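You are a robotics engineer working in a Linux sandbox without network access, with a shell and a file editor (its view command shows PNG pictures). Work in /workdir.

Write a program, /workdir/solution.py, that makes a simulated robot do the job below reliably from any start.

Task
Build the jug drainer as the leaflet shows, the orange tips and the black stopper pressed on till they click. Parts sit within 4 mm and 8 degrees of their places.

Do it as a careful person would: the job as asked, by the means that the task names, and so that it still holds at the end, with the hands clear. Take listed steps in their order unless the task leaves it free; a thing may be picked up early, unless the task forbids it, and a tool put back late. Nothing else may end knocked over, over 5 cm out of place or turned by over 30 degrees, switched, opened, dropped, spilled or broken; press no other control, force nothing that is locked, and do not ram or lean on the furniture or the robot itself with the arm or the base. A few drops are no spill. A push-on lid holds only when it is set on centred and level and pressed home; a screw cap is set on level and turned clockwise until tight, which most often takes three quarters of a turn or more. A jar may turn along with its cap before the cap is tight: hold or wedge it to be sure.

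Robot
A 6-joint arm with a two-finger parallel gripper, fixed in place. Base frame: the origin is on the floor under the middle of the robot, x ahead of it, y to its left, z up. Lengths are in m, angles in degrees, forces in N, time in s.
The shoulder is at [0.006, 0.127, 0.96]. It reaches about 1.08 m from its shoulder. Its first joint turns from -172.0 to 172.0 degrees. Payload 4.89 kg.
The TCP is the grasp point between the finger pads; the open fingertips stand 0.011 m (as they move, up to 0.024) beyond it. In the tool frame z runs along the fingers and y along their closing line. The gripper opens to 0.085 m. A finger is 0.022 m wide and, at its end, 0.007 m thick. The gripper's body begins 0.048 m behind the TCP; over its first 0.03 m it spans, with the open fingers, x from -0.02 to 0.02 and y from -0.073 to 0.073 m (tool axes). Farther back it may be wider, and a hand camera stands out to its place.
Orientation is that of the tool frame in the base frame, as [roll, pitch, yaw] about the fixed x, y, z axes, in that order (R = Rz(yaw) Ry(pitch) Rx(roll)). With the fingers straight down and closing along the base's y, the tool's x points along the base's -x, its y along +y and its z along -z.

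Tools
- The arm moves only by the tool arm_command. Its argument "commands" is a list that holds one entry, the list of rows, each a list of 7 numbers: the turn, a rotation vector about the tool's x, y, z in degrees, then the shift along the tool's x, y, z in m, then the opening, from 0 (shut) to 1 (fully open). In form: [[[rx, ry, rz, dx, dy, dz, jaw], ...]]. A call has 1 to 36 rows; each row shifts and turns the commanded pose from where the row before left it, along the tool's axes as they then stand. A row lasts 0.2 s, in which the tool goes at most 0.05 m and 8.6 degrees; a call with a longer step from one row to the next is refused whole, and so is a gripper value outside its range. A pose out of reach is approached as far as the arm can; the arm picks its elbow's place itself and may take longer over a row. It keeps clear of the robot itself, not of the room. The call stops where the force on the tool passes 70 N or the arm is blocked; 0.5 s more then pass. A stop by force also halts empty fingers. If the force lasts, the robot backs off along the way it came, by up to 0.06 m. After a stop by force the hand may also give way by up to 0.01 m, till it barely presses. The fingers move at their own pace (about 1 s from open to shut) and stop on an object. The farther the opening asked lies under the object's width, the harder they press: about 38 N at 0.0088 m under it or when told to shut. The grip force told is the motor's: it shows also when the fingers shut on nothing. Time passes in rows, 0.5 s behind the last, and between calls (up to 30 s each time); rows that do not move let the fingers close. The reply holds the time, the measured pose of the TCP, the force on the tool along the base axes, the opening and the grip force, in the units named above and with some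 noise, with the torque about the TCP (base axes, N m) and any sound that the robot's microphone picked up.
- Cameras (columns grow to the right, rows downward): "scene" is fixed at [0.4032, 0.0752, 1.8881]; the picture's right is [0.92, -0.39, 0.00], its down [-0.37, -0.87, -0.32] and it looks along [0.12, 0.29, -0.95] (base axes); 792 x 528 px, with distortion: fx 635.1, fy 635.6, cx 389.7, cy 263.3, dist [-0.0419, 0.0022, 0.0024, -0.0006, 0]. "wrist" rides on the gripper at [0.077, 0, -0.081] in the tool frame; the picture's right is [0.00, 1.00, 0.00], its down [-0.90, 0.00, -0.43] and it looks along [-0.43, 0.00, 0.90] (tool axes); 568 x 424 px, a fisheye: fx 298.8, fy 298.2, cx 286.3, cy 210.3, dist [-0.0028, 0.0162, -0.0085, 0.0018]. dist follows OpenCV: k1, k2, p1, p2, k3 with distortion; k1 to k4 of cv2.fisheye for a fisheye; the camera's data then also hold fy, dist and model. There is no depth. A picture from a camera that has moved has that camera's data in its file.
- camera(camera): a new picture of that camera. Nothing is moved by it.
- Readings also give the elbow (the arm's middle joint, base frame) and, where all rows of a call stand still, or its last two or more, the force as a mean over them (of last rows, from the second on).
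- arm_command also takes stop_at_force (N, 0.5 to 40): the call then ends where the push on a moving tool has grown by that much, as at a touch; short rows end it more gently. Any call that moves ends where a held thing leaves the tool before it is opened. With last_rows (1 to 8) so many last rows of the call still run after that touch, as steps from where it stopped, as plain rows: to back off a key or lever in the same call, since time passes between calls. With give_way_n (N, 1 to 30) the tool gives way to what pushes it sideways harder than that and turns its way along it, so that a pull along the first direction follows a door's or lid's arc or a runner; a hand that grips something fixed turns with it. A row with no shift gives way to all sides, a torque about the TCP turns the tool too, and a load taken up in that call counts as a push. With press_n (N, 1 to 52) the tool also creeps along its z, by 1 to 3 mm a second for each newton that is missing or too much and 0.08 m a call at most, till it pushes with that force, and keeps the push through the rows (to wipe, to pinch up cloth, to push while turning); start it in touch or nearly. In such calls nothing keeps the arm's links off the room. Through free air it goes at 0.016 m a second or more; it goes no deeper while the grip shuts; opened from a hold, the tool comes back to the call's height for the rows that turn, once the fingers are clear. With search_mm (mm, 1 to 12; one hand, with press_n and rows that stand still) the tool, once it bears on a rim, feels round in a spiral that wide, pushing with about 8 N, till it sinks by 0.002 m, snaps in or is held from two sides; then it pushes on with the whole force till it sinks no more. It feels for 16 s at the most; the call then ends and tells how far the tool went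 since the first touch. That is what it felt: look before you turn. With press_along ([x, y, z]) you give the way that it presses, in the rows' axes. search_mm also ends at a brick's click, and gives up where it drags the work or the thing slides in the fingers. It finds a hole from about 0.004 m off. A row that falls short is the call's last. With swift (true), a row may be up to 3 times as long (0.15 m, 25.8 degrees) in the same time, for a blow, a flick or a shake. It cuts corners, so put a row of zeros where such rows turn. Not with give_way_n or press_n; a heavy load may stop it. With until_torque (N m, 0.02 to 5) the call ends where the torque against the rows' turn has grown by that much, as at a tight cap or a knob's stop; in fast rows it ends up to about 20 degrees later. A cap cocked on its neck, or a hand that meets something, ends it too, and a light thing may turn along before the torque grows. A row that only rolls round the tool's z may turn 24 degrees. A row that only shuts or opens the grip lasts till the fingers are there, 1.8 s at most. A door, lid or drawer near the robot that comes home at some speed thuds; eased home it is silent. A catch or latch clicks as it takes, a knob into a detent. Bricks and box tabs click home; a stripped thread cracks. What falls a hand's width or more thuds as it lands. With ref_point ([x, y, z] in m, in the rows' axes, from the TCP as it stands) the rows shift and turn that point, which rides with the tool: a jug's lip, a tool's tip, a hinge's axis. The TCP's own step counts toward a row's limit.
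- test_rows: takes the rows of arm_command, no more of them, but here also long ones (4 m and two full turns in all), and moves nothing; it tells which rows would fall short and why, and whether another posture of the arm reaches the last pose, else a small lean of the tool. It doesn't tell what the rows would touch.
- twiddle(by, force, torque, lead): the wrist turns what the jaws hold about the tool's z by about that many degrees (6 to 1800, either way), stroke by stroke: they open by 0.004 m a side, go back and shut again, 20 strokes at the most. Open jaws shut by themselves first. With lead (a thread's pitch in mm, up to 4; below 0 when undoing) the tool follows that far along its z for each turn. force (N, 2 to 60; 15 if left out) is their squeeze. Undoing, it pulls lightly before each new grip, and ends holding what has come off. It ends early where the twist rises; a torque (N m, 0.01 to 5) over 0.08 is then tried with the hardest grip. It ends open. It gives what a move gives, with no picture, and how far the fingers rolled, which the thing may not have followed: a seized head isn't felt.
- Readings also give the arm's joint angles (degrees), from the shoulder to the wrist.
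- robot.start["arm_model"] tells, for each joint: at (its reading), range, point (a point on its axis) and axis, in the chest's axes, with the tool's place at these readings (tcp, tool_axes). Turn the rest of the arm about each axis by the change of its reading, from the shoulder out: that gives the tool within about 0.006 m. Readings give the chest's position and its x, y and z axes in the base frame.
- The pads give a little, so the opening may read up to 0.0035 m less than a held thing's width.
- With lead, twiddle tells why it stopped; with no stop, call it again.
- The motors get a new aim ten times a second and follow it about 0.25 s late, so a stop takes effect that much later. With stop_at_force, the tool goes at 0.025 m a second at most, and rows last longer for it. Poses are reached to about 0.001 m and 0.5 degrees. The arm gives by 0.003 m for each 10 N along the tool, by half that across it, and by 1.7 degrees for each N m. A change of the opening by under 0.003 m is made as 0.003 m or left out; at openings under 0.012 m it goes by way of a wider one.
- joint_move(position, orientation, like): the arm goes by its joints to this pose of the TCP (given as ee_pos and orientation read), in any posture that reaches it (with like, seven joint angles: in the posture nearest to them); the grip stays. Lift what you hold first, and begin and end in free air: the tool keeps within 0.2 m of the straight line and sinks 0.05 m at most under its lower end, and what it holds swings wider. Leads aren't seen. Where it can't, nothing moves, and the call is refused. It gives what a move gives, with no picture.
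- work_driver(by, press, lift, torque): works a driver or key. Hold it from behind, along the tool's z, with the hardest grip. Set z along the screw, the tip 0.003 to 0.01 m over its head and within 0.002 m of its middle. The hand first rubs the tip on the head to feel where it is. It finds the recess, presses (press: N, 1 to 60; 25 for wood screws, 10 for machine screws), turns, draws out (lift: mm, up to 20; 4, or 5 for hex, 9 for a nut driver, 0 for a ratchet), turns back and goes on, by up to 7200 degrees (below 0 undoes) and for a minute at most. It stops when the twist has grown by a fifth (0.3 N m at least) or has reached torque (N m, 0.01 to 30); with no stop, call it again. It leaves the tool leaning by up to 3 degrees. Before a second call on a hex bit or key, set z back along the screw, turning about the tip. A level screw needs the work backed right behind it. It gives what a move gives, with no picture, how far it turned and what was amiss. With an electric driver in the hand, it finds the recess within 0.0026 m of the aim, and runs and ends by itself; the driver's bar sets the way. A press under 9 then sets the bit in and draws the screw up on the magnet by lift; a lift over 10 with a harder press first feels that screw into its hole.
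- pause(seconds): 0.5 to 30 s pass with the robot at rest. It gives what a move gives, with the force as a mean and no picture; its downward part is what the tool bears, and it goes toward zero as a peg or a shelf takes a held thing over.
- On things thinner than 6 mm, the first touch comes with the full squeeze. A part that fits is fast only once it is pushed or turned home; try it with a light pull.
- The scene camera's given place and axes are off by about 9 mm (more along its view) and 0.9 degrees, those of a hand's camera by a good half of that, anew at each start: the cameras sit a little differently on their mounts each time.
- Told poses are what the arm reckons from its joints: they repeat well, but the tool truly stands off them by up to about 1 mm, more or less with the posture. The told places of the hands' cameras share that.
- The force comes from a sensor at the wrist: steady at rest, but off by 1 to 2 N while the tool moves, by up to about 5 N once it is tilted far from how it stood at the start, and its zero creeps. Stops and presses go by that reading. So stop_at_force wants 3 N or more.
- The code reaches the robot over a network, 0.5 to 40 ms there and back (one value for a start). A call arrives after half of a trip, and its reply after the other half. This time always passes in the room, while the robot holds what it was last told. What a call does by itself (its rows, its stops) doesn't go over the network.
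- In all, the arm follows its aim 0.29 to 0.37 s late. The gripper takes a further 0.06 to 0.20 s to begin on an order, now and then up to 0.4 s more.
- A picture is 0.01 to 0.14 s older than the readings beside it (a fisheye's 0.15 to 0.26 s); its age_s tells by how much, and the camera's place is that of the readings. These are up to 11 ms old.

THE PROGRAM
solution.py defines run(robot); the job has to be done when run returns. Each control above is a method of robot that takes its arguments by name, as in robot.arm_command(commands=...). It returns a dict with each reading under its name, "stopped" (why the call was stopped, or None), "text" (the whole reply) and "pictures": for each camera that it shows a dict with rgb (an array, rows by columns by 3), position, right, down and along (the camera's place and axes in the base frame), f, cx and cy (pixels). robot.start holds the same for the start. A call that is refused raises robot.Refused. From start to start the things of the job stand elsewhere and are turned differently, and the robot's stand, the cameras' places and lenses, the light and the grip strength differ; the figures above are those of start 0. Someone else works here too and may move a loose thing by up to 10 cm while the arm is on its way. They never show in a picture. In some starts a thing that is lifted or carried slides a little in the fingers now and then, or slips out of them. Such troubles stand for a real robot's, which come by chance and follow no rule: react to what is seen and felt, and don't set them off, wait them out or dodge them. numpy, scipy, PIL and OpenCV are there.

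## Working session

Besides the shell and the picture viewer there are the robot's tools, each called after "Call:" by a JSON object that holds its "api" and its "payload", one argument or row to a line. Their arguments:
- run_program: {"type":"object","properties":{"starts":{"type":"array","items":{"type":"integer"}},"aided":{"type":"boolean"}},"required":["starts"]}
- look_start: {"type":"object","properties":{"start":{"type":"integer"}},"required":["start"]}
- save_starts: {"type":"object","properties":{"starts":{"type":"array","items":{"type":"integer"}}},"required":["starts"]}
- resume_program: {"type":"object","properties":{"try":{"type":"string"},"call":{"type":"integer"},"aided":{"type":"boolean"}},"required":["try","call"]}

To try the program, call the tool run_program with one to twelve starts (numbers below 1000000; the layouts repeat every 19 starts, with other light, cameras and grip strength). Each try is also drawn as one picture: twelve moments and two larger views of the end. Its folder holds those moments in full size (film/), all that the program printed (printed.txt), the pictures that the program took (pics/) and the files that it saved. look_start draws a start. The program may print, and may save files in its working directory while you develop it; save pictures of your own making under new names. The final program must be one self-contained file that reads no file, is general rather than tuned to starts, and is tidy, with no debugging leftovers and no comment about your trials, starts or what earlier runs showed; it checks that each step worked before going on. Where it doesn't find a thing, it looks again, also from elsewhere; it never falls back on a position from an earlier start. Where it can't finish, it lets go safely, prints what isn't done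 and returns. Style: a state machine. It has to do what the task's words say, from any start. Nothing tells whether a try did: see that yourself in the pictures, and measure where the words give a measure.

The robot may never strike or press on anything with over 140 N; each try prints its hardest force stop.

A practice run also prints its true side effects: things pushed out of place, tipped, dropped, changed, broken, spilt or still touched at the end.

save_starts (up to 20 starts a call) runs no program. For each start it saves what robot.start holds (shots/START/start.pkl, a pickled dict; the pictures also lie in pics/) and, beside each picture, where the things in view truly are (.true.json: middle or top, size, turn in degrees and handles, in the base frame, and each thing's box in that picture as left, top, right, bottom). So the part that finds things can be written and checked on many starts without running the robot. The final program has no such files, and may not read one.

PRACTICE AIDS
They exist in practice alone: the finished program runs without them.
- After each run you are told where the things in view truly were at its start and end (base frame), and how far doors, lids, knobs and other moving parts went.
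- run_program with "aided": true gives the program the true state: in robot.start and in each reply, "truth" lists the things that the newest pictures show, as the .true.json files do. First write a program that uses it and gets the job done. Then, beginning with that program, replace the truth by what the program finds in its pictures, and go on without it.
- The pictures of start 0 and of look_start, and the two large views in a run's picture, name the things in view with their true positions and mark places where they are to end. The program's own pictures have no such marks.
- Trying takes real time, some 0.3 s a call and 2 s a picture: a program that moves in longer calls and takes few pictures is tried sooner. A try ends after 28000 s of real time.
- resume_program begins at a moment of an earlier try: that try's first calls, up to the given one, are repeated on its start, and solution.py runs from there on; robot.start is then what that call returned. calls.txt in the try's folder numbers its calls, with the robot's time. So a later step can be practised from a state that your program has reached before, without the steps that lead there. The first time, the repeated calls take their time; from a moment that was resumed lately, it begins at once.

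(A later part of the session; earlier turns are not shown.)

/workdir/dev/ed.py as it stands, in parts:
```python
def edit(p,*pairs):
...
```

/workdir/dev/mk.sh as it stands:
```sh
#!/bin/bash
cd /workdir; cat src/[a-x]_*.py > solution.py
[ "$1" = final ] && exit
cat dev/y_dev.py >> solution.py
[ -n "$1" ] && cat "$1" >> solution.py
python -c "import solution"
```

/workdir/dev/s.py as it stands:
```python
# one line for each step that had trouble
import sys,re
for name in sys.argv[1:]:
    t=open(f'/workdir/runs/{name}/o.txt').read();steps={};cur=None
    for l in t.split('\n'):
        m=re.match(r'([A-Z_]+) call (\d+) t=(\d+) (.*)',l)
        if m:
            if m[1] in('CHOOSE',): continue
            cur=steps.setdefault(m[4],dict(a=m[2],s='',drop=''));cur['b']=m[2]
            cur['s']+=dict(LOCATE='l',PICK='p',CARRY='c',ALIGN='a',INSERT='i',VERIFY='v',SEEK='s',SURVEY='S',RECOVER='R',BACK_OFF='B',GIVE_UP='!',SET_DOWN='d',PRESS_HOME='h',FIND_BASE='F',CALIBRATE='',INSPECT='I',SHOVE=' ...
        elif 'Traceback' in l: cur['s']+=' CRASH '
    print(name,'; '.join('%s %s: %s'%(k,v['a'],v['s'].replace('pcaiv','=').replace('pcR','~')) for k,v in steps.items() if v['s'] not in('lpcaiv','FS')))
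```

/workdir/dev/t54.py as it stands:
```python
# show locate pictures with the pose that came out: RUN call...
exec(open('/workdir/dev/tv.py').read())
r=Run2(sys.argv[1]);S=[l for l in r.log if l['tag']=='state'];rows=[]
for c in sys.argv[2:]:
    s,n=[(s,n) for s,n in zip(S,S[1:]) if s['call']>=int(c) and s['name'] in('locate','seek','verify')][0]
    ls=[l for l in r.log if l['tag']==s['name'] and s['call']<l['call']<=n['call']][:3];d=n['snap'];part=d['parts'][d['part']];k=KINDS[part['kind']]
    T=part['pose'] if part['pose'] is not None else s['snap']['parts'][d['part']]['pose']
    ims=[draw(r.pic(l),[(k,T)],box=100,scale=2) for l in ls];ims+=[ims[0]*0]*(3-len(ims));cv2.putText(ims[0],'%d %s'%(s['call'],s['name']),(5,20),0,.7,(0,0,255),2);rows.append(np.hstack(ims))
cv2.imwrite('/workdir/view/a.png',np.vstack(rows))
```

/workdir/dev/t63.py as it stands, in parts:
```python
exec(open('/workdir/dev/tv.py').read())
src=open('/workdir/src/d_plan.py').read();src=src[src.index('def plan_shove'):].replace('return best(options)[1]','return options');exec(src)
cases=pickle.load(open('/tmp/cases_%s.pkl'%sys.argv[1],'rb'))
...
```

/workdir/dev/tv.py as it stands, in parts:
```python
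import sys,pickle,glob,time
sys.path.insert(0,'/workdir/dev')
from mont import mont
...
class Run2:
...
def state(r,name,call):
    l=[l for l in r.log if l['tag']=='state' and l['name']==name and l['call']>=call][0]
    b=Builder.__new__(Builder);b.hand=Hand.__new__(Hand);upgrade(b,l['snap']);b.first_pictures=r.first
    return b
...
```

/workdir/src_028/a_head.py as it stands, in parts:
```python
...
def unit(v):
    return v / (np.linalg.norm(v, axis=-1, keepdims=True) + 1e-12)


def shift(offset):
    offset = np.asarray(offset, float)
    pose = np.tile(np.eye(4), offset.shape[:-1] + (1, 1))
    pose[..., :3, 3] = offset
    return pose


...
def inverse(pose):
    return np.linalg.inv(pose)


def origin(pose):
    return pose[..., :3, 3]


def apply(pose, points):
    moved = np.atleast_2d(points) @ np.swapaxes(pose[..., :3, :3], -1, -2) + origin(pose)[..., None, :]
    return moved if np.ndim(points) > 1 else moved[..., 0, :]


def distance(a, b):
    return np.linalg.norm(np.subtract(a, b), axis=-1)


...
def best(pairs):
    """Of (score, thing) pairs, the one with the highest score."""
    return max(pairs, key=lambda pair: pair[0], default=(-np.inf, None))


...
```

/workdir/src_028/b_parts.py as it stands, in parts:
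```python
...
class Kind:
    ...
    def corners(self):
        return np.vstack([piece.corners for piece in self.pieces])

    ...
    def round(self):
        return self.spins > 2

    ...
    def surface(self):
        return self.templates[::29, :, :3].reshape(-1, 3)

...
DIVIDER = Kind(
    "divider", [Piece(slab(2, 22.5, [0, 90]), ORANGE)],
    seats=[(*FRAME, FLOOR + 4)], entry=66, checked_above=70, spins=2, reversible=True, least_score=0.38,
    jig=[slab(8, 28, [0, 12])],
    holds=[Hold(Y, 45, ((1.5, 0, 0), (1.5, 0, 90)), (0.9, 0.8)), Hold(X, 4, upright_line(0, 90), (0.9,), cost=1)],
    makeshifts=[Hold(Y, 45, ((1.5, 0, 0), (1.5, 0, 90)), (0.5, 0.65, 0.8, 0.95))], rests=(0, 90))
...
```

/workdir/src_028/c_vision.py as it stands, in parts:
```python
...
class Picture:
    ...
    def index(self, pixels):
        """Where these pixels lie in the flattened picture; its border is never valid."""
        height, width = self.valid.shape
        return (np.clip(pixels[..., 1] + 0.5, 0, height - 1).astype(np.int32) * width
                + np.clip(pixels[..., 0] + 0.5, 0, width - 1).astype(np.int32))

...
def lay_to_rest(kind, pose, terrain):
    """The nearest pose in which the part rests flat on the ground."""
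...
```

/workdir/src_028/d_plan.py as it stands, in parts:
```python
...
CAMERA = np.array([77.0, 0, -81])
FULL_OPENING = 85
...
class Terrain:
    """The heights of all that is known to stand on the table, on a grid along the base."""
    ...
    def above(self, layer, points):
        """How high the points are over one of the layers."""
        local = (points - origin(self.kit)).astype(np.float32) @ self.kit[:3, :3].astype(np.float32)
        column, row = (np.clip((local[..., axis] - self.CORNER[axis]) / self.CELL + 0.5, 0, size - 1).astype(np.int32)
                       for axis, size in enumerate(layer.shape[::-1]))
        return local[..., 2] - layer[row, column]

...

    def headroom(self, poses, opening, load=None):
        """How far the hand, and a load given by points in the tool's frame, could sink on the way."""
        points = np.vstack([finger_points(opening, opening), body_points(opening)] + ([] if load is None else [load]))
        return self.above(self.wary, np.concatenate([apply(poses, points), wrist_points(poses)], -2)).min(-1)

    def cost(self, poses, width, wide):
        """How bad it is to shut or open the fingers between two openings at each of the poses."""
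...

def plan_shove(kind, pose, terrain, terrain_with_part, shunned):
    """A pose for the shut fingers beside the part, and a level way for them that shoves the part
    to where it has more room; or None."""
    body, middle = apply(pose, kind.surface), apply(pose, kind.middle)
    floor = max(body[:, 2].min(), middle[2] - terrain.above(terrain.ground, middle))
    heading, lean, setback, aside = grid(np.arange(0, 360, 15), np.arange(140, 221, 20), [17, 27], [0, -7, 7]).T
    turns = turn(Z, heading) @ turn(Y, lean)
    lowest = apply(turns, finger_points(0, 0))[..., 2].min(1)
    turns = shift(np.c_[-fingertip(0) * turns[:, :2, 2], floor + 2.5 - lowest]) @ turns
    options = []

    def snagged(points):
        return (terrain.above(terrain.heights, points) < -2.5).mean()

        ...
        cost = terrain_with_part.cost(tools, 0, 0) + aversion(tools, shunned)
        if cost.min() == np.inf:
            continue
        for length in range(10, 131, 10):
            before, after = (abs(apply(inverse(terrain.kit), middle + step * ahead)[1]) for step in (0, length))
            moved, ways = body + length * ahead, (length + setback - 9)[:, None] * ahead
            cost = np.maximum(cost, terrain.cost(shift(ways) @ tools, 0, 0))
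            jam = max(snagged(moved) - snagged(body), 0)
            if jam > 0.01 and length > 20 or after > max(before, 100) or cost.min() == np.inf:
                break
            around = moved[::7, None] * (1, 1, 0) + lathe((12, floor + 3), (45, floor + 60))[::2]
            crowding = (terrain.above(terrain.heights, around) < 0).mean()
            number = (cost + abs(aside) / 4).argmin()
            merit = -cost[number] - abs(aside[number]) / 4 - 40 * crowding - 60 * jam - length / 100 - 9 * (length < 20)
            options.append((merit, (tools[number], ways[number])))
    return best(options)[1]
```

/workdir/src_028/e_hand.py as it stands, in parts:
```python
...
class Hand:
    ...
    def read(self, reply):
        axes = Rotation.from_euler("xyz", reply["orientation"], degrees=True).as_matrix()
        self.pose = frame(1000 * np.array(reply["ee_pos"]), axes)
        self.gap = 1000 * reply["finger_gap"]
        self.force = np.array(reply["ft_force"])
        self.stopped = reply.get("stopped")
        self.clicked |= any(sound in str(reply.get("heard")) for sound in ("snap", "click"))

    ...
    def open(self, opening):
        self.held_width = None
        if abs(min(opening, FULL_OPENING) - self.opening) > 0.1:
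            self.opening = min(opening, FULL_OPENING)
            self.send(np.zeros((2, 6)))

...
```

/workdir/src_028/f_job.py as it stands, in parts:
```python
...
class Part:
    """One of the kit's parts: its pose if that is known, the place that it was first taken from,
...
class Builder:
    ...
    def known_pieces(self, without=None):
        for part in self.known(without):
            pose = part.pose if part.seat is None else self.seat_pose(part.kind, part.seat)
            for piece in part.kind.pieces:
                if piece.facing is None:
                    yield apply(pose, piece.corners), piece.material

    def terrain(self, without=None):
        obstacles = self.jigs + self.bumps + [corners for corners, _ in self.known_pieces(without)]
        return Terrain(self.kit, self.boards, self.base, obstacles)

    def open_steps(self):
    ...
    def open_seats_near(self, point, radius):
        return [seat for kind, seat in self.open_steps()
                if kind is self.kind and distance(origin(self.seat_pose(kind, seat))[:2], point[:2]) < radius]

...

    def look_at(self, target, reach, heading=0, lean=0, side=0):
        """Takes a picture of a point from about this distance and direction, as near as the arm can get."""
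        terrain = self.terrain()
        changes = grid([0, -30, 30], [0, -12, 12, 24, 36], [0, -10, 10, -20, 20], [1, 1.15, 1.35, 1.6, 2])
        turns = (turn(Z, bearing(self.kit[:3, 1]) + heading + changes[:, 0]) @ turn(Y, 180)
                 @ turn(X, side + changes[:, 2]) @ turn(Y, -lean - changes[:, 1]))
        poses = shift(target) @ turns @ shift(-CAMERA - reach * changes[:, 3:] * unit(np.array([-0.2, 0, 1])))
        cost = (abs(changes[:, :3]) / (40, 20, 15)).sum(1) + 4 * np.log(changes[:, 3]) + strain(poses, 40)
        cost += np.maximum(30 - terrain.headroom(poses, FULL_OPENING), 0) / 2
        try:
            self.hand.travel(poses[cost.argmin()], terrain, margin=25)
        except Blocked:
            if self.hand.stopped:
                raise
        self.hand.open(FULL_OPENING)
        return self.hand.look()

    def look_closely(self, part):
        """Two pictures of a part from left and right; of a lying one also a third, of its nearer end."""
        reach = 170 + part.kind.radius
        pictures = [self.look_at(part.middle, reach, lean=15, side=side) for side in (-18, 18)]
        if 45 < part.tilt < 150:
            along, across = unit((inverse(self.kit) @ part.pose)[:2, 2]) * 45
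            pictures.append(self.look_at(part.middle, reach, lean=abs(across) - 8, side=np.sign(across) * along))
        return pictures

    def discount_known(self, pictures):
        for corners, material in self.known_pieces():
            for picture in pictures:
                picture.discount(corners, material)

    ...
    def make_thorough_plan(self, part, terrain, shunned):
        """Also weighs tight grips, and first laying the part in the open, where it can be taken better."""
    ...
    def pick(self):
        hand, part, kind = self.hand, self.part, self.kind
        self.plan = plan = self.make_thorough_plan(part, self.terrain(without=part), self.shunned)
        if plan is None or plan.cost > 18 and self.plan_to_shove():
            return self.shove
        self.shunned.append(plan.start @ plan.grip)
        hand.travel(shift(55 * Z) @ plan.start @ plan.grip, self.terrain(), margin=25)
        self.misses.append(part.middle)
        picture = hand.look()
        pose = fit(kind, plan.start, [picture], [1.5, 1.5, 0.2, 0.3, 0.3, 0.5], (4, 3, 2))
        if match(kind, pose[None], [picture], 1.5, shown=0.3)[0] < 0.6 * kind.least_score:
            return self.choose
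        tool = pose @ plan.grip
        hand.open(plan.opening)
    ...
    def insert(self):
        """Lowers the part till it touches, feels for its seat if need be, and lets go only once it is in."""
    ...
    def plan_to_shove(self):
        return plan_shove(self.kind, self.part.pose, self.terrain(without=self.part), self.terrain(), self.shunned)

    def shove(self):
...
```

```bash
cd /workdir; export OMP_NUM_THREADS=1 OPENBLAS_NUM_THREADS=1; dev/mk.sh final; python3 dev/s.py $(ls runs | grep -E "^029_"); grep -c DROPPED runs/029_*/o.txt; python3 dev/v.py 029_start102 280 1100 | cut -c1-300 | grep -v INSPE.....$ | head -80
```

```text
029_start100 stopper 0 384: l~slpdlpdlpdlpdl=I; spoon holder 0 545: l~sl=I; divider 0 602: l=I
029_start101 hoop 0 307: l~sl=I; hoop 1 370: l~slvI; stopper 0 436: lpdlpdl=I; divider 0 561: lpcaRsSsSsSsSSKIPI
029_start102 post 0 44: lpcaRslvI; orange tip 2 289: l~sSlpNIlpNIlpNBIlpNIlpNIlslslslsSKIP; hoop 0 512: l~slpcaiaivI; hoop 2 616: l~slpdl=I; drain disc 0 727: l~sl=I; divider 0 815: l~slpNIlpNIlpNIlpNIlpNIlpNIlpNIlpNIlpNIlpNISKIPI
029_start103 post 2 100: l~slpcaiaivI; hoop 0 351: l=IlvI; stopper 0 454: l~slpdl=I; drain disc 0 531: l~slvI; divider 0 597: l=I
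runs/029_start100/o.txt:2
runs/029_start101/o.txt:3
runs/029_start102/o.txt:6
runs/029_start103/o.txt:3

orange tip 1: |VERIF283 [-0.4 44.6 170.2] tilt 1 ERR [0.4 -0.6 -0.2]/ 1 seat 1
orange tip 2: |LOCAT289 [-430.2 -89.9 20. ] tilt 0 ERR [0.3 -0.8 0.6]/ 0 |PICK293 c0.6T w 24 lean 0->0 gap 20.5 [-0. -0. 23.5] |CARRY300 > 304 {} {'thud'} [-0.1, 0.1, 0.2] z 926.5 DROPPED at [-118.5 45.6 215.9] EXC Slipped err [345.6 570.7 926.5] self.carry_to(shift((self.kind.entry - self.kind.let_
orange tip 2: |SURVE315
orange tip 2: |LOCAT336 [-129.7 75.2 32.1] tilt 134 ERR [0.5 -0.5 0.7]/ 130 |PICK343 |SHOVE343 > 349 {6} F [1.2, 1.4, 0.2] z 755.4
orange tip 2: |INSPE350
orange tip 2: |LOCAT358 [-130. 75.2 31.7] tilt 133 ERR [0.4 -0.3 0.3]/ 129 |PICK365 |SHOVE365 F z 755.2
orange tip 2: |INSPE373
orange tip 2: |LOCAT381 [-105.6 77.6 32.1] tilt 131 ERR [0.3 -0.9 0.7]/ 127 |PICK388 |SHOVE388 > 392 {12} F [2.8, -1.5, -0.1] z 803.5 EXC Blocked err [371.5 620.2 803.5] hand.travel(shift(30 * Z) @ tool, self.terrain(), margin=25) |BACK_392
orange tip 2: |INSPE393
orange tip 2: |LOCAT403 [-105.8 77.6 32.1] tilt 127 ERR [0.2 -0.7 0.7]/ 127 |PICK412 |SHOVE412 F z 755.4
orange tip 2: |INSPE420
orange tip 2: |LOCAT428 [-84.3 81.2 32. ] tilt 90 ERR [-0. -0.3 0.6]/ 90 |PICK437 c18.9F w 22 lean 38->8 gap 85.3 [-23.9 -3.1 11. ] |SHOVE437 F z 756.0
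orange tip 2: |INSPE445
orange tip 2: |LOCAT453 [-99.7 85.3 32. ] tilt 90 ERR [7. 2.5 0.6]/ 98 |SEEK460 [-99.3 77.9 31.4] tilt 110 ERR [2. -3.1 -0. ]/ 98
orange tip 2: |LOCAT467 [-99.3 77.9 31.4] tilt 110 ERR [2. -3.1 -0. ]/ 98 |SEEK475 [-101.1 79. 30.1] tilt 92 ERR [1.5 -1. -1.3]/ 98
orange tip 2: |LOCAT484 [-101.1 79. 30.1] tilt 92 ERR [1.5 -1. -1.3]/ 98 |SEEK490 [-100.5 80.1 26.8] tilt 165 ERR [2.7 -0.7 -4.5]/ 98
orange tip 2: |LOCAT499 [-100.5 80.1 26.8] tilt 165 ERR [2.7 -0.7 -4.5]/ 98 |SEEK503 [-99.5 80.5 26.4] tilt 164 ERR [3.7 -1.1 -5. ]/ 98 |SKIP512
hoop 0: |LOCAT512 [230.7 -73.4 54.5] tilt 1 ERR [-0.5 -1.4 1.1]/ 0 |PICK518 c0.3T w 58 lean 1->0 gap 57.6 [0. -0. 64.5] |CARRY525 DROPPED at [191.2 -71.8 121.7] EXC Slipped err [481.7 268.7 832.3] self.carry_to(shift((self.kind.entry - self.kind.let_go + 20) * Z) @ s |RECOV527 |SEEK530 [183.9 -110.9
hoop 0: |LOCAT538 [183. -112.6 22.5] tilt 80 ERR [-2. -1.4 3.1]/ 78 |PICK544 c3.2T w 58 lean 28->53 gap 57.6 [-7.7 -0. 68.7] |CARRY551 |ALIGN554 slip [1.3 0.1 -1.3] [0.4 3. -0.3] goal z 799.1 |INSER558 F z 812.4 |ALIGN560 slip [0.4 0. -1.8] [0.3 3.1 -0.4] goal z 800.1 |INSER562 F z 812.5 F z 814.6 F
hoop 0: |INSPE582
hoop 1: |LOCAT589 [290.7 -73. 54.5] tilt 0 ERR [0.2 -0.5 1.1]/ 0 |PICK593 c0.3T w 58 lean 0->0 gap 57.6 [-0. 0. 63.1] |CARRY600 |ALIGN603 slip [0. -0.1 0.1] [0.4 0.6 0. ] goal z 793.6 |INSER605 F z 793.5 > 607 {P8, } {} [0.5, 0.7, 7.5] z 793.4 |VERIF610 [-121.3 -54.3 65.5] tilt 4 ERR [-0. -1.1 0.1]/
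hoop 2: |LOCAT616 [350.4 -73.5 54.5] tilt 0 ERR [-0.9 -1.1 1.1]/ 0 |PICK620 c0.3T w 58 lean 0->0 gap 57.6 [-0. 0. 63.7] |CARRY627 DROPPED at [22.4 -58.2 120.4] EXC Slipped err [371.9 397.6 831. ] self.carry_to(shift((self.kind.entry - self.kind.let_go + 20) * Z) @ s |RECOV629 |SEEK632 [63.6 -76.5 32
hoop 2: |LOCAT640 [62.8 -73.3 24.6] tilt 88 ERR [0.8 1.4 -7.8]/ 90 |PICK646 c14.3F w 58 lean 25->25 gap 57.6 [-20.1 0. 44.7] |SET_D654
hoop 2: |LOCAT660 [662.8 -1.8 4.6] tilt 91 ERR [-3.3 -4.1 0.2]/ 88 |PICK667 F z 729.2 c6.0T w 58 lean 38->53 gap 57.6 [17.5 0. 67.8] |CARRY675 |ALIGN679 slip [-0.6 0.1 1.4] [0.5 -2.7 0.3] goal z 797.1 |INSER683 F z 797.2 > 685 {P8, } {} [0.7, -3.3, 9.2] z 796.7 |VERIF688 [-81.6 -54.6 65.6] tilt 1 ER
hoop 2: |INSPE694
stopper 0: |LOCAT701 [446.3 -140.2 9.5] tilt 0 |PICK705 c0.7T w 24 lean 0->0 gap 21.2 [0. 0. 23.9] |CARRY712 |ALIGN715 slip [0. 0. -0.4] [-0. 0.1 0. ] goal z 754.9 |INSER717 F z 755.4 > 719 {P30, } {'snap'} [-7.0, -7.1, 29.9] z 753.8 |VERIF722 [147.4 -53.8 29. ] tilt 3 seat 0
drain disc 0: |LOCAT727 [529.5 -28.7 14.8] tilt 5 ERR [0.4 0.1 2.4]/ 0 |PICK731 c0.6T w 11 lean 5->0 gap 11.9 [-0. -0. 33.4] |CARRY738 > 742 {} {'thud'} [0.2, -0.2, 0.3] z 867.4 DROPPED at [40.5 -51.9 156.8] EXC Slipped err [389.1 389.3 867.4] self.carry_to(shift((self.kind.entry - self.kind.let_go 
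drain disc 0: |LOCAT753 [119.2 -60.3 42.6] tilt 27 ERR [-0.2 -0.3 1.2]/ 28 |PICK757 c0.9T w 11 lean 27->0 gap 11.9 [0.2 0. 32.6] |CARRY764 |ALIGN767 slip [-1.2 0. -0.4] [0.1 4.6 -0. ] goal z 763.6 |INSER769 F z 767.1 > 771 {P8, } {} [1.3, -2.1, 7.1] z 766.3 |VERIF774 [-11.8 -53.3 34.7] tilt 4 ERR [1
drain disc 0: |INSPE779
spoon holder 0: |LOCAT786 [242.6 32.7 44. ] tilt 0 ERR [-0.1 -0.8 0.6]/ 0 |PICK790 c0.2T w 52 lean 0->0 gap 51.8 [0. 0. 57.2] |CARRY797 |ALIGN800 slip [0.2 0. -0.3] [0. 0.4 0. ] goal z 788.1 |INSER804 F z 787.9 > 806 {P8, } {} [-0.6, -0.7, 5.7] z 787.8 |VERIF809 [75.9 -53.7 54.9] tilt 0 ERR [-0.1 -1
divider 0: |LOCAT815 [335.6 35.7 54. ] tilt 3 ERR [2.8 -0.3 0.6]/ 4 |PICK819 c0.4T w 45 lean 3->0 gap 45.4 [1.5 -0. 89. ] |CARRY826 > 828 {} {'thud'} [0.1, -0.3, 0.0] z 912.1 DROPPED at [81.8 -53. 201.5] EXC Slipped err [417.6 359.3 912.1] self.carry_to(shift((self.kind.entry - self.kind.let_go + 20
divider 0: |LOCAT839 [78.3 4.1 22.5] tilt 89 ERR [0.5 -0.8 1.1]/ 90 |PICK847 |SHOVE847 F z 755.4
divider 0: |INSPE854
divider 0: |LOCAT862 [72.6 4.4 23.5] tilt 90 ERR [0.7 -0.6 2.2]/ 90 |PICK870 |SHOVE870 F z 755.2
divider 0: |INSPE877
divider 0: |LOCAT885 [69.9 4.7 23.6] tilt 90 ERR [-0.1 -0.4 2.2]/ 90 |PICK893 |SHOVE893 F z 755.5
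divider 0: |INSPE899
divider 0: |LOCAT907 [68.7 5.1 23.1] tilt 90 ERR [0.4 -0.4 1.7]/ 90 |PICK917 |SHOVE917 F z 755.2
divider 0: |INSPE923
divider 0: |LOCAT931 [65.2 6. 22.8] tilt 90 ERR [0.6 -0.2 1.4]/ 90 |PICK939 |SHOVE939 F z 755.5
divider 0: |INSPE945
divider 0: |LOCAT953 [63.7 6.2 24. ] tilt 89 ERR [0.6 -1. 2.6]/ 90 |PICK961 |SHOVE961 F z 755.4
divider 0: |INSPE968
divider 0: |LOCAT976 [61.3 6.2 22.9] tilt 90 ERR [-0. -0.3 1.5]/ 90 |PICK982 |SHOVE982 F z 755.5 > 987 {6} F [1.1, -1.7, -0.2] z 756.4
divider 0: |INSPE988
divider 0: |LOCAT996 [61.3 6.1 23.5] tilt 90 ERR [-0.1 -0.4 2.1]/ 90 |PICK1004 |SHOVE1004 F z 755.3
divider 0: |INSPE1011
divider 0: |LOCAT1019 [58.2 6. 23.7] tilt 90 ERR [0.6 -1.2 2.3]/ 90 |PICK1025 |SHOVE1025 F z 755.2
divider 0: |INSPE1032
divider 0: |LOCAT1040 [54.7 6.5 22.7] tilt 90 ERR [0.5 -0.4 1.3]/ 90 |PICK1047 |SHOVE1047 F z 756.1
divider 0: |INSPE1055 |SKIP1063
divider 0: |INSPE1063
```

```bash
cd /workdir; export OMP_NUM_THREADS=1 OPENBLAS_NUM_THREADS=1; sed -n '/LOCATE call [0-9]* t=[0-9]* divider/,$p' runs/029_start101/o.txt | cut -c1-200 | head -30
```

```text
LOCATE call 561 t=1063 divider 0
   [347.5  37.5  54. ] tilt 2 ERR [2.4 0.8 1. ] true tilt 4 seat None
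PICK call 565 t=1069 divider 0
   lag [0.1 0.5 1.6] 40.0
   lag [-0.2  0.5  1.5] 40.0
   lag [-0.5 -1.2  1.2] 3
   lag [-0.7 -1.   1.2] 10
   plan cost 0.4 final True w 45 lean 2->0 gap 44.9 [ 1.5  0.  90.7]
CARRY call 572 t=1086 divider 0
ALIGN call 575 t=1093 divider 0
   > 577 {} {'heard': 'thud'} [-0.9, 0.4, 0.1] z 903.8
   DROPPED at [ 77.2 -54.1 192.8]
   EXC Slipped err [437.4 400.9 903.8] hand.move(goal @ plan.grip, 10)
RECOVER call 577 t=1095 divider 0
SEEK call 580 t=1100 divider 0
   cpu 25
SURVEY call 588 t=1112 divider 0
   lag [ 0.5 -1.1  0.7] 40.0
     divider False
   cpu 6
CHOOSE call 609 t=1160 divider 0
SEEK call 609 t=1160 divider 0
   cpu 27
SURVEY call 618 t=1179 divider 0
   lag [ 1.2 -0.3  0.5] 40.0
   lag [ 0.8 -1.   0.7] 40.0
     divider False
   cpu 7
CHOOSE call 639 t=1230 divider 0
SEEK call 639 t=1230 divider 0
```

```bash
cd /workdir; export OMP_NUM_THREADS=1 OPENBLAS_NUM_THREADS=1; cat > /tmp/e2.py <<'E'
import sys; sys.path.insert(0,'/workdir/dev')
from ed import edit
edit('src/d_plan.py',
("""def plan_shove(kind, pose, terrain, terrain_with_part, shunned):
    \"\"\"A pose for the shut fingers beside the part, and a level way for them that shoves the part
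    to where it has more room; or None.\"\"\"""",
"""def plan_shove(kind, pose, terrain, terrain_with_part, low_terrain, shunned):
    \"\"\"A pose for the shut fingers beside the part, and a level way for them that shoves the part
    to where it has more room; or None. low_terrain leaves out what the part can slide under.\"\"\""""),
("return (terrain.above(terrain.heights, points) < -2.5).mean()","return (terrain.above(low_terrain.heights, points) < -2.5).mean()"))
edit('src/f_job.py',
("""    def terrain(self, without=None):
        obstacles = self.jigs + self.bumps + [corners for corners, _ in self.known_pieces(without)]
        return Terrain(self.kit, self.boards, self.base, obstacles)
""","""    def terrain(self, without=None, below=np.inf):
        pieces = [corners for corners, _ in self.known_pieces(without) if corners[:, 2].min() < below]
        return Terrain(self.kit, self.boards, self.base, self.jigs + self.bumps + pieces)
"""),
("""        return plan_shove(self.kind, self.part.pose, self.terrain(without=self.part), self.terrain(), self.shunned)
""","""        part = self.part
        low_terrain = self.terrain(without=part, below=apply(part.pose, part.kind.corners)[:, 2].max() + 8)
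        return plan_shove(part.kind, part.pose, self.terrain(without=part), self.terrain(), low_terrain, self.shunned)
"""),
("plan.cost > 18 and self.plan_to_shove()","plan.cost > max(18, 13 + self.attempts) and self.plan_to_shove()"))
E
python3 /tmp/e2.py; cat > dev/t71.py <<'E'
exec(open('/workdir/dev/tv.py').read())
r=Run2('029_start102')
for c in map(int,sys.argv[1:]):
    b=state(r,'pick',c);b.shunned=[]
    for i in range(4):
        t=time.time();p=b.make_thorough_plan(b.part,b.terrain(without=b.part),b.shunned)
        print(c,apply(inverse(b.kit),b.part.middle),'plan',p and (round(p.cost,1),origin(p.grip)),'%.1f'%(time.time()-t))
        if p and p.cost<18: break
        s=b.plan_to_shove();print('  shove',s and (apply(inverse(b.kit),origin(s[0])),(inverse(b.kit)@s[0])[:3,2],s[1]@b.kit[:3,:3]))
        if not s: break
        b.part.pose=shift(s[1]-12*unit(s[1]))@b.part.pose;b.shunned.append(s[0])
E
python3 dev/t71.py 847 343 388 437; python3 dev/v.py 029_start100 384 545 | cut -c1-250;  python3 dev/v.py 029_start101 436 500 | cut -c1-250
```

```text
847 [78.27  4.15 22.49] plan None 1.9
  shove (array([155.85, -12.51,  47.96]), array([-0.64,  0.  , -0.77]), array([-27.05,   7.25,   0.  ]))
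847 [62.82  8.29 22.49] plan None 1.9
  shove (array([141.11,  -2.71,  47.96]), array([-0.62,  0.17, -0.77]), array([-28.,   0.,   0.]))
847 [46.82  8.29 22.49] plan None 2.0
  shove (array([-10.86, -13.18,  48.82]), array([-0.3 ,  0.17, -0.94]), array([27.05,  7.25,  0.  ]))
847 [62.27 12.43 22.49] plan None 2.0
  shove (array([139.32,  -8.22,  47.96]), array([-0.62,  0.17, -0.77]), array([-27.05,   7.25,   0.  ]))
343 [-129.74   75.15   32.09] plan None 2.2
  shove (array([-173.55,   62.56,   47.96]), array([ 0.62,  0.17, -0.77]), array([32.91, 19.  ,  0.  ]))
343 [-107.22   88.15   32.09] plan (np.float64(28.6), array([ 19.07,   0.  , -12.07])) 1.1
  shove (array([-133.69,  117.92,   47.96]), array([-0.  , -0.64, -0.77]), array([36.71, -9.84,  0.  ]))
343 [-82.11  81.42  32.09] plan (np.float64(19.6), array([-23.15,   0.  ,   0.8 ])) 1.1
  shove (array([-89.76, 125.42,  47.96]), array([-0.  , -0.64, -0.77]), array([ 17.6 , -65.68,   0.  ]))
343 [-67.62  27.33  32.09] plan (np.float64(11.5), array([-13.76,   0.  ,  -6.76])) 1.4
388 [-105.62   77.55   32.13] plan None 2.2
  shove (array([-134.96,   99.98,   47.96]), array([-0.  , -0.64, -0.77]), array([48., -0.,  0.]))
388 [-69.62  77.55  32.13] plan (np.float64(14.9), array([-18.8 ,   0.  ,   1.96])) 1.3
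437 [-84.29  81.22  31.99] plan (np.float64(18.9), array([-23.86,  -3.14,  11.  ])) 1.4
  shove (array([-55.  ,  81.58,  48.82]), array([-0.  , -0.34, -0.94]), array([-27.05,   7.25,   0.  ]))
437 [-99.74  85.36  31.99] plan (np.float64(18.9), array([-23.86,  -3.14,  11.  ])) 1.4
  shove (array([-142.89,   85.36,   47.96]), array([ 0.64, -0.  , -0.77]), array([28.,  0.,  0.]))
437 [-83.74  85.36  31.99] plan (np.float64(17.8), array([-18.06,   0.  ,  11.  ])) 1.6

stopper 0: |LOCAT384 [426.2 11.8 18.5] tilt 0 |PICK390 c0.6T w 24 lean 0->0 gap 20.5 [-0. 0. 25.1] |CARRY399 DROPPED at [300.2 -17.7 144.8] EXC Slipped err [622.1 266.2 854.9] self.carry_to(shift((self.kind.entry - self.kind.let_go + 20) * Z) @ s |RE
stopper 0: |LOCAT412 [367.2 -29.8 21.9] tilt 133 |PICK418 c9.7F w 24 lean 21->23 gap 20.5 [-16.6 0. 3.3] |SET_D426
stopper 0: |LOCAT432 [598.8 0.9 10.7] tilt 91 |PICK439 c5.8F w 24 lean 31->30 gap 20.5 [-16.2 0. 19.9] |SET_D446 F z 739.1
stopper 0: |LOCAT450 [601.9 -7. 10.4] tilt 178 |PICK455 c11.8F w 24 lean 43->45 gap 20.9 [-17. -0. -7.1] |SET_D462 F z 739.3
stopper 0: |LOCAT467 [599.5 1.9 10.7] tilt 88 |PICK474 c5.4F w 24 lean 28->30 gap 20.5 [-17.2 0. 19.9] |SET_D481
stopper 0: |LOCAT485 [598.6 -7.5 9.5] tilt 0 |PICK490 c0.6T w 24 lean 0->0 gap 20.5 [-0. 0. 24.9] |CARRY497 |ALIGN500 slip [0.2 0. 0.3] [-0. 0.5 -0. ] goal z 754.7 |INSER502 F z 764.5 > 504 {P10, S4} {'sank', went: [-0.0009, -0.0005, -0.0092], 'snap'
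stopper 0: |INSPE512
drain disc 0: |LOCAT519 [476.6 -57.8 22. ] tilt 0 ERR [-0.3 0.6 0.1]/ 0 |PICK523 c0.5T w 11 lean 0->0 gap 11.9 [-0. -0. 33.4] |CARRY530 |ALIGN533 slip [-0.1 0. -0.2] [0.1 -0.6 0. ] goal z 763.7 |INSER535 F z 763.4 > 537 {P8, } {} [-0.7, -1.2, 7.3] z 
spoon holder 0: |LOCAT545 [277.7 49.6 44. ] tilt 0 ERR [-0.8 -0.5 0.1]/ 0

stopper 0: |LOCAT436 [412.1 -0.7 18.5] tilt 180 |PICK442 c11.8F w 24 lean 45->45 gap 21.6 [-16.9 0. -7.1] |SET_D451 F z 741.7
stopper 0: |LOCAT457 [575.8 0.8 12. ] tilt 90 |PICK464 c5.6F w 24 lean 30->30 gap 21.6 [-16.3 0. 19.2] |SET_D471 F z 740.6
stopper 0: |LOCAT475 [574. 2.3 9.5] tilt 0 |PICK480 c0.6T w 24 lean 0->0 gap 21.6 [0. -0. 25.3] |CARRY487 |ALIGN490 slip [-0.1 -0. -0.4] [0.1 -0.1 0. ] goal z 756.7 |INSER492 F z 765.2 > 494 {P10, S4} {'sank', went: [-0.0004, -0.0008, -0.009], 'snap'
```

```bash
cd /workdir; export OMP_NUM_THREADS=1 OPENBLAS_NUM_THREADS=1; cat > dev/t72.py <<'E'
exec(open('/workdir/dev/tv.py').read())
r=Run2('029_start102')
b=state(r,'pick',847);b.shunned=[]
src=open('/workdir/src/d_plan.py').read();src=src[src.index('def plan_shove'):]
src=src.replace("            if jam > 0.01","            if abs(ahead@terrain.kit[:3,0]+1)<.05: print(ahead@terrain.kit[:3,:3],length,'jam %.3f'%jam,cost.min())\n            if jam > 0.01")
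src=src.replace("            options.append(","            if abs(ahead@terrain.kit[:3,0]+1)<.05: print('   ',crowding,merit)\n            options.append(")
exec(src)
print(apply(inverse(b.kit)@b.part.pose,DIVIDER.corners)[:8])
b.plan_to_shove()
P=b.part.pose
for x in range(0,160,20):
    b.part.pose=shift(-x*b.kit[:3,0])@P
    p=b.make_thorough_plan(b.part,b.terrain(without=b.part),b.shunned);print(x,p and (p.cost,origin(p.grip),p.width))
E
python3 dev/t72.py
```

```text
[[ 35.79  30.69  17.37]
 [125.32  21.57  18.23]
 [ 31.21 -13.75  22.78]
 [120.75 -22.87  23.64]
 [ 35.8   31.17  21.34]
 [125.33  22.05  22.2 ]
 [ 31.22 -13.27  26.75]
 [120.76 -22.39  27.61]]
[-0.97  0.26  0.  ] 10 jam 0.000 0.2495045199876788
    0.14655172413793102 -15.212001436958776
[-0.97  0.26  0.  ] 20 jam 0.000 0.6776522064302413
    0.15660919540229884 -7.14238147909047
[-0.97  0.26  0.  ] 30 jam 0.055 0.7058745642719779
[-1.  0.  0.] 10 jam 0.000 0.25040941223531593
    0.15373563218390804 -15.952690107383832
[-1.  0.  0.] 20 jam 0.000 0.6781891806051691
    0.15660919540229884 -7.497911719477002
[-1.  0.  0.] 30 jam 0.000 0.7064753256459015
    0.16307471264367815 -8.182231365167956
[-1.  0.  0.] 40 jam 0.015 8.17106197050764
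[-0.97 -0.26  0.  ] 10 jam 0.043 inf
0 None
20 None
40 None
60 None
80 None
100 None
120 None
140 None
```

```bash
cd /workdir; export OMP_NUM_THREADS=1 OPENBLAS_NUM_THREADS=1; cat > dev/t73.py <<'E'
exec(open('/workdir/dev/tv.py').read())
r=Run2('029_start102')
for c in (847,870,893,917,939,961,982,1004,1025,1047):
    b=state(r,'pick',c);print(c,apply(inverse(b.kit)@b.part.pose,DIVIDER.corners)[:4,2])
b=state(r,'pick',847);b.shunned=[]
P=lay_to_rest(DIVIDER,b.part.pose,b.terrain(without=b.part));b.part.pose=P
print(apply(inverse(b.kit)@b.part.pose,DIVIDER.corners)[:8])
src=open('/workdir/src/d_plan.py').read();src=src[src.index('def plan_shove'):]
src=src.replace("            if jam > 0.01","            if abs(ahead@terrain.kit[:3,0]+1)<.05: print(ahead@terrain.kit[:3,:3],length,'jam %.3f'%jam,cost.min())\n            if jam > 0.01")
src=src.replace("            options.append(","            if abs(ahead@terrain.kit[:3,0]+1)<.05: print('   ',crowding,merit)\n            options.append(")
exec(src)
b.plan_to_shove()
for x in range(-60,180,20):
    b.part.pose=shift(-x*b.kit[:3,0])@P
    p=b.make_thorough_plan(b.part,b.terrain(without=b.part),b.shunned);print(x,p and (p.cost,origin(p.grip),p.width))
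E
python3 dev/t73.py; python3 dev/t54.py 029_start102 839 453 499
```

```text
847 [17.37 18.23 22.78 23.64]
870 [22.62 22.66 28.41 28.44]
893 [18.51 18.78 24.5  24.77]
917 [17.8  18.4  23.89 24.49]
939 [27.54 27.65 21.87 21.99]
961 [18.29 19.26 24.71 25.68]
982 [17.73 18.32 23.54 24.13]
1004 [18.15 18.92 24.16 24.93]
1025 [18.32 18.74 24.77 25.19]
1047 [23.47 23.56 17.9  17.98]
[[ 31.23 -13.68  24.  ]
 [120.76 -22.79  24.  ]
 [ 35.78  31.09  24.  ]
 [125.32  21.98  24.  ]
 [ 31.23 -13.68  20.  ]
 [120.76 -22.79  20.  ]
 [ 35.78  31.09  20.  ]
 [125.32  21.98  20.  ]]
[-0.97  0.26  0.  ] 10 jam 0.000 0.249466876451925
    0.15229885057471265 -15.441849245922096
[-0.97  0.26  0.  ] 20 jam 0.000 0.6776300050308646
    0.15229885057471265 -6.969945583433545
[-0.97  0.26  0.  ] 30 jam 0.060 0.7058388625689969
[-1.  0.  0.] 10 jam 0.000 0.2504085272328748
    0.14942528735632185 -15.780275555521047
[-1.  0.  0.] 20 jam 0.000 0.678188667305551
    0.15301724137931033 -7.3542323992192316
[-1.  0.  0.] 30 jam 0.000 0.7064745063570673
    0.15589080459770116 -7.89487422165988
[-1.  0.  0.] 40 jam 0.020 8.17106111599233
[-0.97 -0.26  0.  ] 10 jam 0.050 inf
-60 None
-40 (np.float64(7.551687333638824), array([23.28,  0.  , 93.78]), 45)
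-20 None
0 None
20 None
40 None
60 None
80 None
100 None
120 None
140 None
160 None
```

View /workdir/view/a.png

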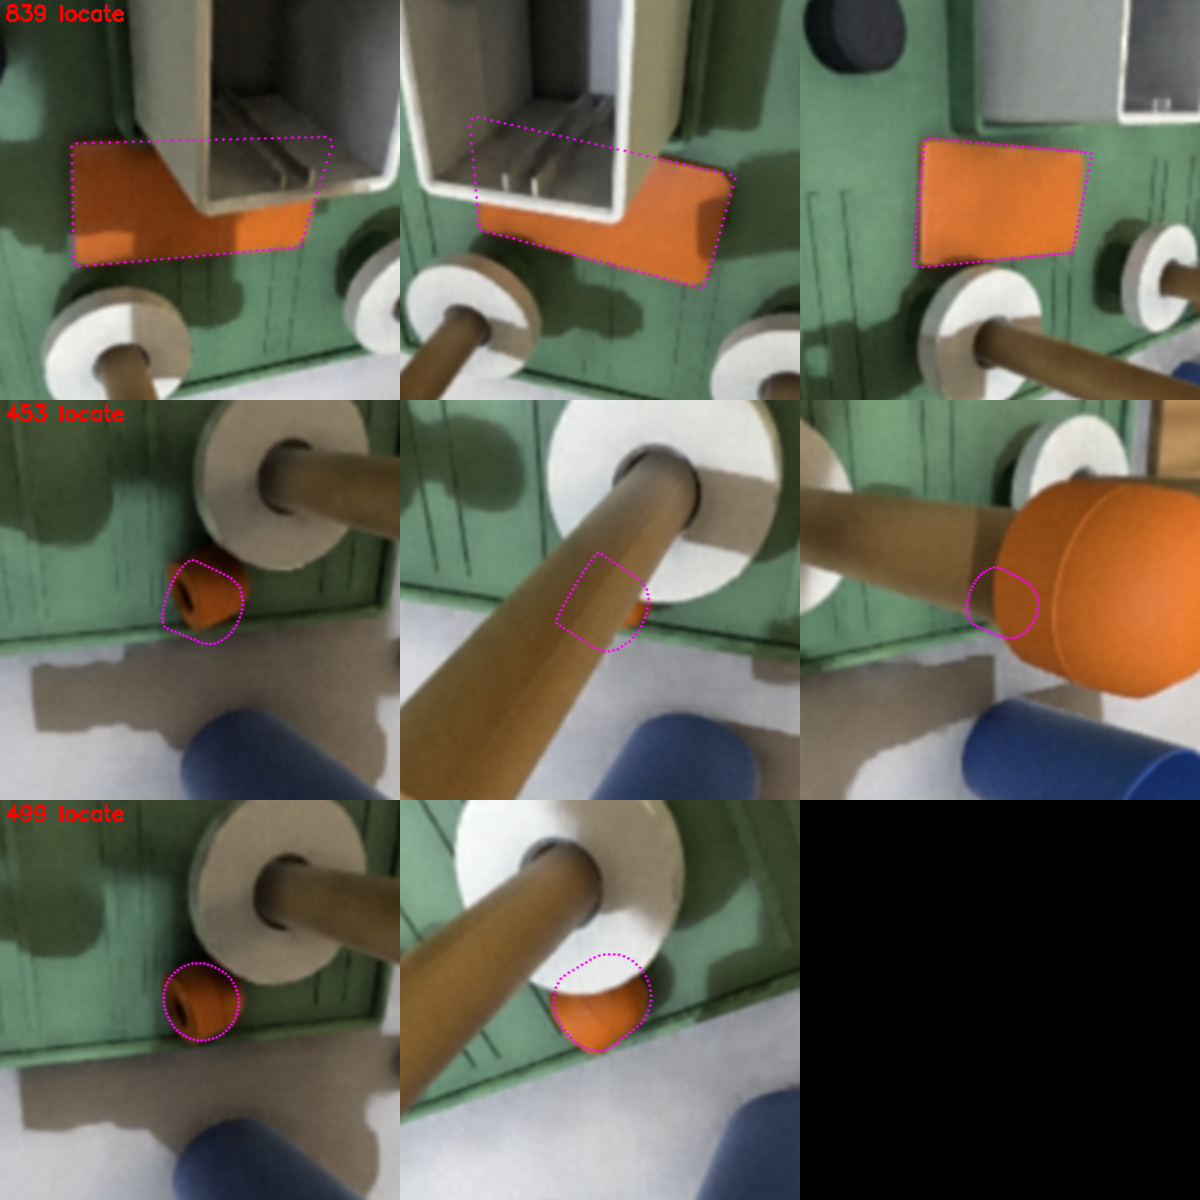

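```bash
cd /workdir; export OMP_NUM_THREADS=1 OPENBLAS_NUM_THREADS=1; cp src_028/*.py src/; cat > /tmp/e3.py <<'E'
import sys; sys.path.insert(0,'/workdir/dev')
from ed import edit
edit('src/d_plan.py',
("""def plan_shove(kind, pose, terrain, terrain_with_part, shunned):
    \"\"\"A pose for the shut fingers beside the part, and a level way for them that shoves the part
    to where it has more room; or None.\"\"\"""",
"""def shoves(kind, pose, terrain, terrain_with_part, shunned):
    \"\"\"Ways to shove a part to where it has more room, the most promising first. Each has its merit,
    a pose for the shut fingers beside the part, their level way, and the part's pose after it.\"\"\""""),
("""            options.append((merit, (tools[number], ways[number])))
    return best(options)[1]
""","""            options.append((merit, tools[number], ways[number], shift((length - 3) * ahead) @ pose))
    return sorted(options, key=lambda option: -option[0])
"""),
("""    def headroom(self, poses""","""    def hidden(self, points, eyes):
        \"\"\"For each eye, the share of the points that something stands in front of.\"\"\"
        rays = unit(eyes[:, None] - points)[:, :, None] * np.arange(12, 200, 6)[:, None]
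        return (self.above(self.heights, points[:, None] + rays).min(-1) < -1).mean(-1)

    def headroom(self, poses"""))
edit('src/f_job.py',
("""    def look_at(self, target, reach, heading=0, lean=0, side=0):
        \"\"\"Takes a picture of a point from about this distance and direction, as near as the arm can get.\"\"\"
""","""    def look_at(self, target, reach, heading=0, lean=0, side=0, stray=None):
        \"\"\"Takes a picture of a point from about this distance and direction, as near as the arm can get.
        Given a stray part, it prefers a view in which nothing hides that.\"\"\"
"""),
("""        cost += np.maximum(30 - terrain.headroom(poses, FULL_OPENING), 0) / 2
""","""        cost += np.maximum(30 - terrain.headroom(poses, FULL_OPENING), 0) / 2
        if stray:
            points = apply(stray.pose, stray.kind.surface[::11])
            cost += 6 * self.terrain(without=stray).hidden(points, apply(poses, CAMERA))
"""),
(("    def look_closely(self, part):","    def discount_known"),
"""    def look_closely(self, part):
        \"\"\"Two pictures of a part from left and right; of a lying one also a third, of its nearer end.\"\"\"
        views = [(15, -18), (15, 18)]
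        if 45 < part.tilt < 150:
            along, across = unit((inverse(self.kit) @ part.pose)[:2, 2]) * 45
            views.append((abs(across) - 8, np.sign(across) * along))
        stray = None if self.open_seats_near(part.middle, 12) or part.seat is not None or part.source is None else part
        return [self.look_at(part.middle, 170 + part.kind.radius, 0, lean, side, stray) for lean, side in views]

"""),
("""        return plan_shove(self.kind, self.part.pose, self.terrain(without=self.part), self.terrain(), self.shunned)
""","""        \"\"\"Of promising shoves that end apart, the one after which the part is best taken; or None.\"\"\"
        terrain, rated, ends = self.terrain(without=self.part), [], []
        for merit, tool, way, end in shoves(self.kind, self.part.pose, terrain, self.terrain(), self.shunned):
            if len(ends) < 12 and all(distance(origin(end), other) > 9 for other in ends):
                sequel = self.make_thorough_plan(Part(self.kind, end), terrain, [])
                rated.append((merit - (min(sequel.cost, 25) if sequel else 30), (tool, way)))
                ends.append(origin(end))
                if sequel and sequel.cost < 9:
                    break
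        return best(rated)[1]
"""),
("""        if plan is None or plan.cost > 18 and self.plan_to_shove():
            return self.shove
""","""        if plan is None or plan.cost > max(18, 13 + self.attempts) and self.plan_to_shove():
            return self.shove
"""))
E
cat dev/ed.py; python3 /tmp/e3.py; sed -n '/def look_closely/,/def rise_clear/p' src/f_job.py; time python3 dev/t71.py 847 343 388 437
```

```text
def edit(p,*pairs):
    p='/workdir/'+p;s=open(p).read()
    for a,b in pairs:
        if isinstance(a,tuple):
            i=s.index(a[0]);j=s.index(a[1],i);s=s[:i]+b+s[j:]
        else:
            assert a in s,a;s=s.replace(a,b)
    open(p,'w').write(s)
    def look_closely(self, part):
        """Two pictures of a part from left and right; of a lying one also a third, of its nearer end."""
        views = [(15, -18), (15, 18)]
        if 45 < part.tilt < 150:
            along, across = unit((inverse(self.kit) @ part.pose)[:2, 2]) * 45
            views.append((abs(across) - 8, np.sign(across) * along))
        stray = None if self.open_seats_near(part.middle, 12) or part.seat is not None or part.source is None else part
        return [self.look_at(part.middle, 170 + part.kind.radius, 0, lean, side, stray) for lean, side in views]

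    def discount_known(self, pictures):
        for corners, material in self.known_pieces():
            for picture in pictures:
                picture.discount(corners, material)

    def rise_clear(self):
847 [78.27  4.15 22.49] plan None 2.5
  shove (array([155.02,  -3.57,  47.96]), array([-0.56,  0.32, -0.77]), array([-28.,   0.,   0.]))
847 [62.27  4.15 22.49] plan None 1.8
  shove (array([139.32, -16.5 ,  47.96]), array([-0.62,  0.17, -0.77]), array([-27.05,   7.25,   0.  ]))
847 [46.82  8.29 22.49] plan None 2.0
  shove (array([-10.86, -13.18,  48.82]), array([-0.3 ,  0.17, -0.94]), array([27.05,  7.25,  0.  ]))
847 [62.27 12.43 22.49] plan None 1.9
  shove (array([139.32,  -8.22,  47.96]), array([-0.62,  0.17, -0.77]), array([-27.05,   7.25,   0.  ]))
343 [-129.74   75.15   32.09] plan None 2.4
  shove (array([-96.68,  97.58,  47.96]), array([-0.  , -0.64, -0.77]), array([-68.,   0.,   0.]))
343 [-185.74   75.15   32.09] plan (np.float64(9.9), array([-15.21,   0.  ,   0.7 ])) 2.0
388 [-105.62   77.55   32.13] plan None 2.1
  shove (array([-74.2 ,  99.98,  47.96]), array([-0.  , -0.64, -0.77]), array([-88.,   0.,   0.]))
388 [-181.62   77.55   32.13] plan (np.float64(9.5), array([-15.56,   0.  ,  -1.98])) 1.4
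437 [-84.29  81.22  31.99] plan (np.float64(18.9), array([-23.86,  -3.14,  11.  ])) 1.3
  shove (array([-85.04, 126.53,  47.96]), array([-0.  , -0.64, -0.77]), array([ 20.19, -75.34,   0.  ]))
437 [-67.2   17.47  31.99] plan (np.float64(12.8), array([-20.88,   2.75,  11.  ])) 1.7
real	2m0.908s
user	1m54.077s
sys	0m6.455s
```

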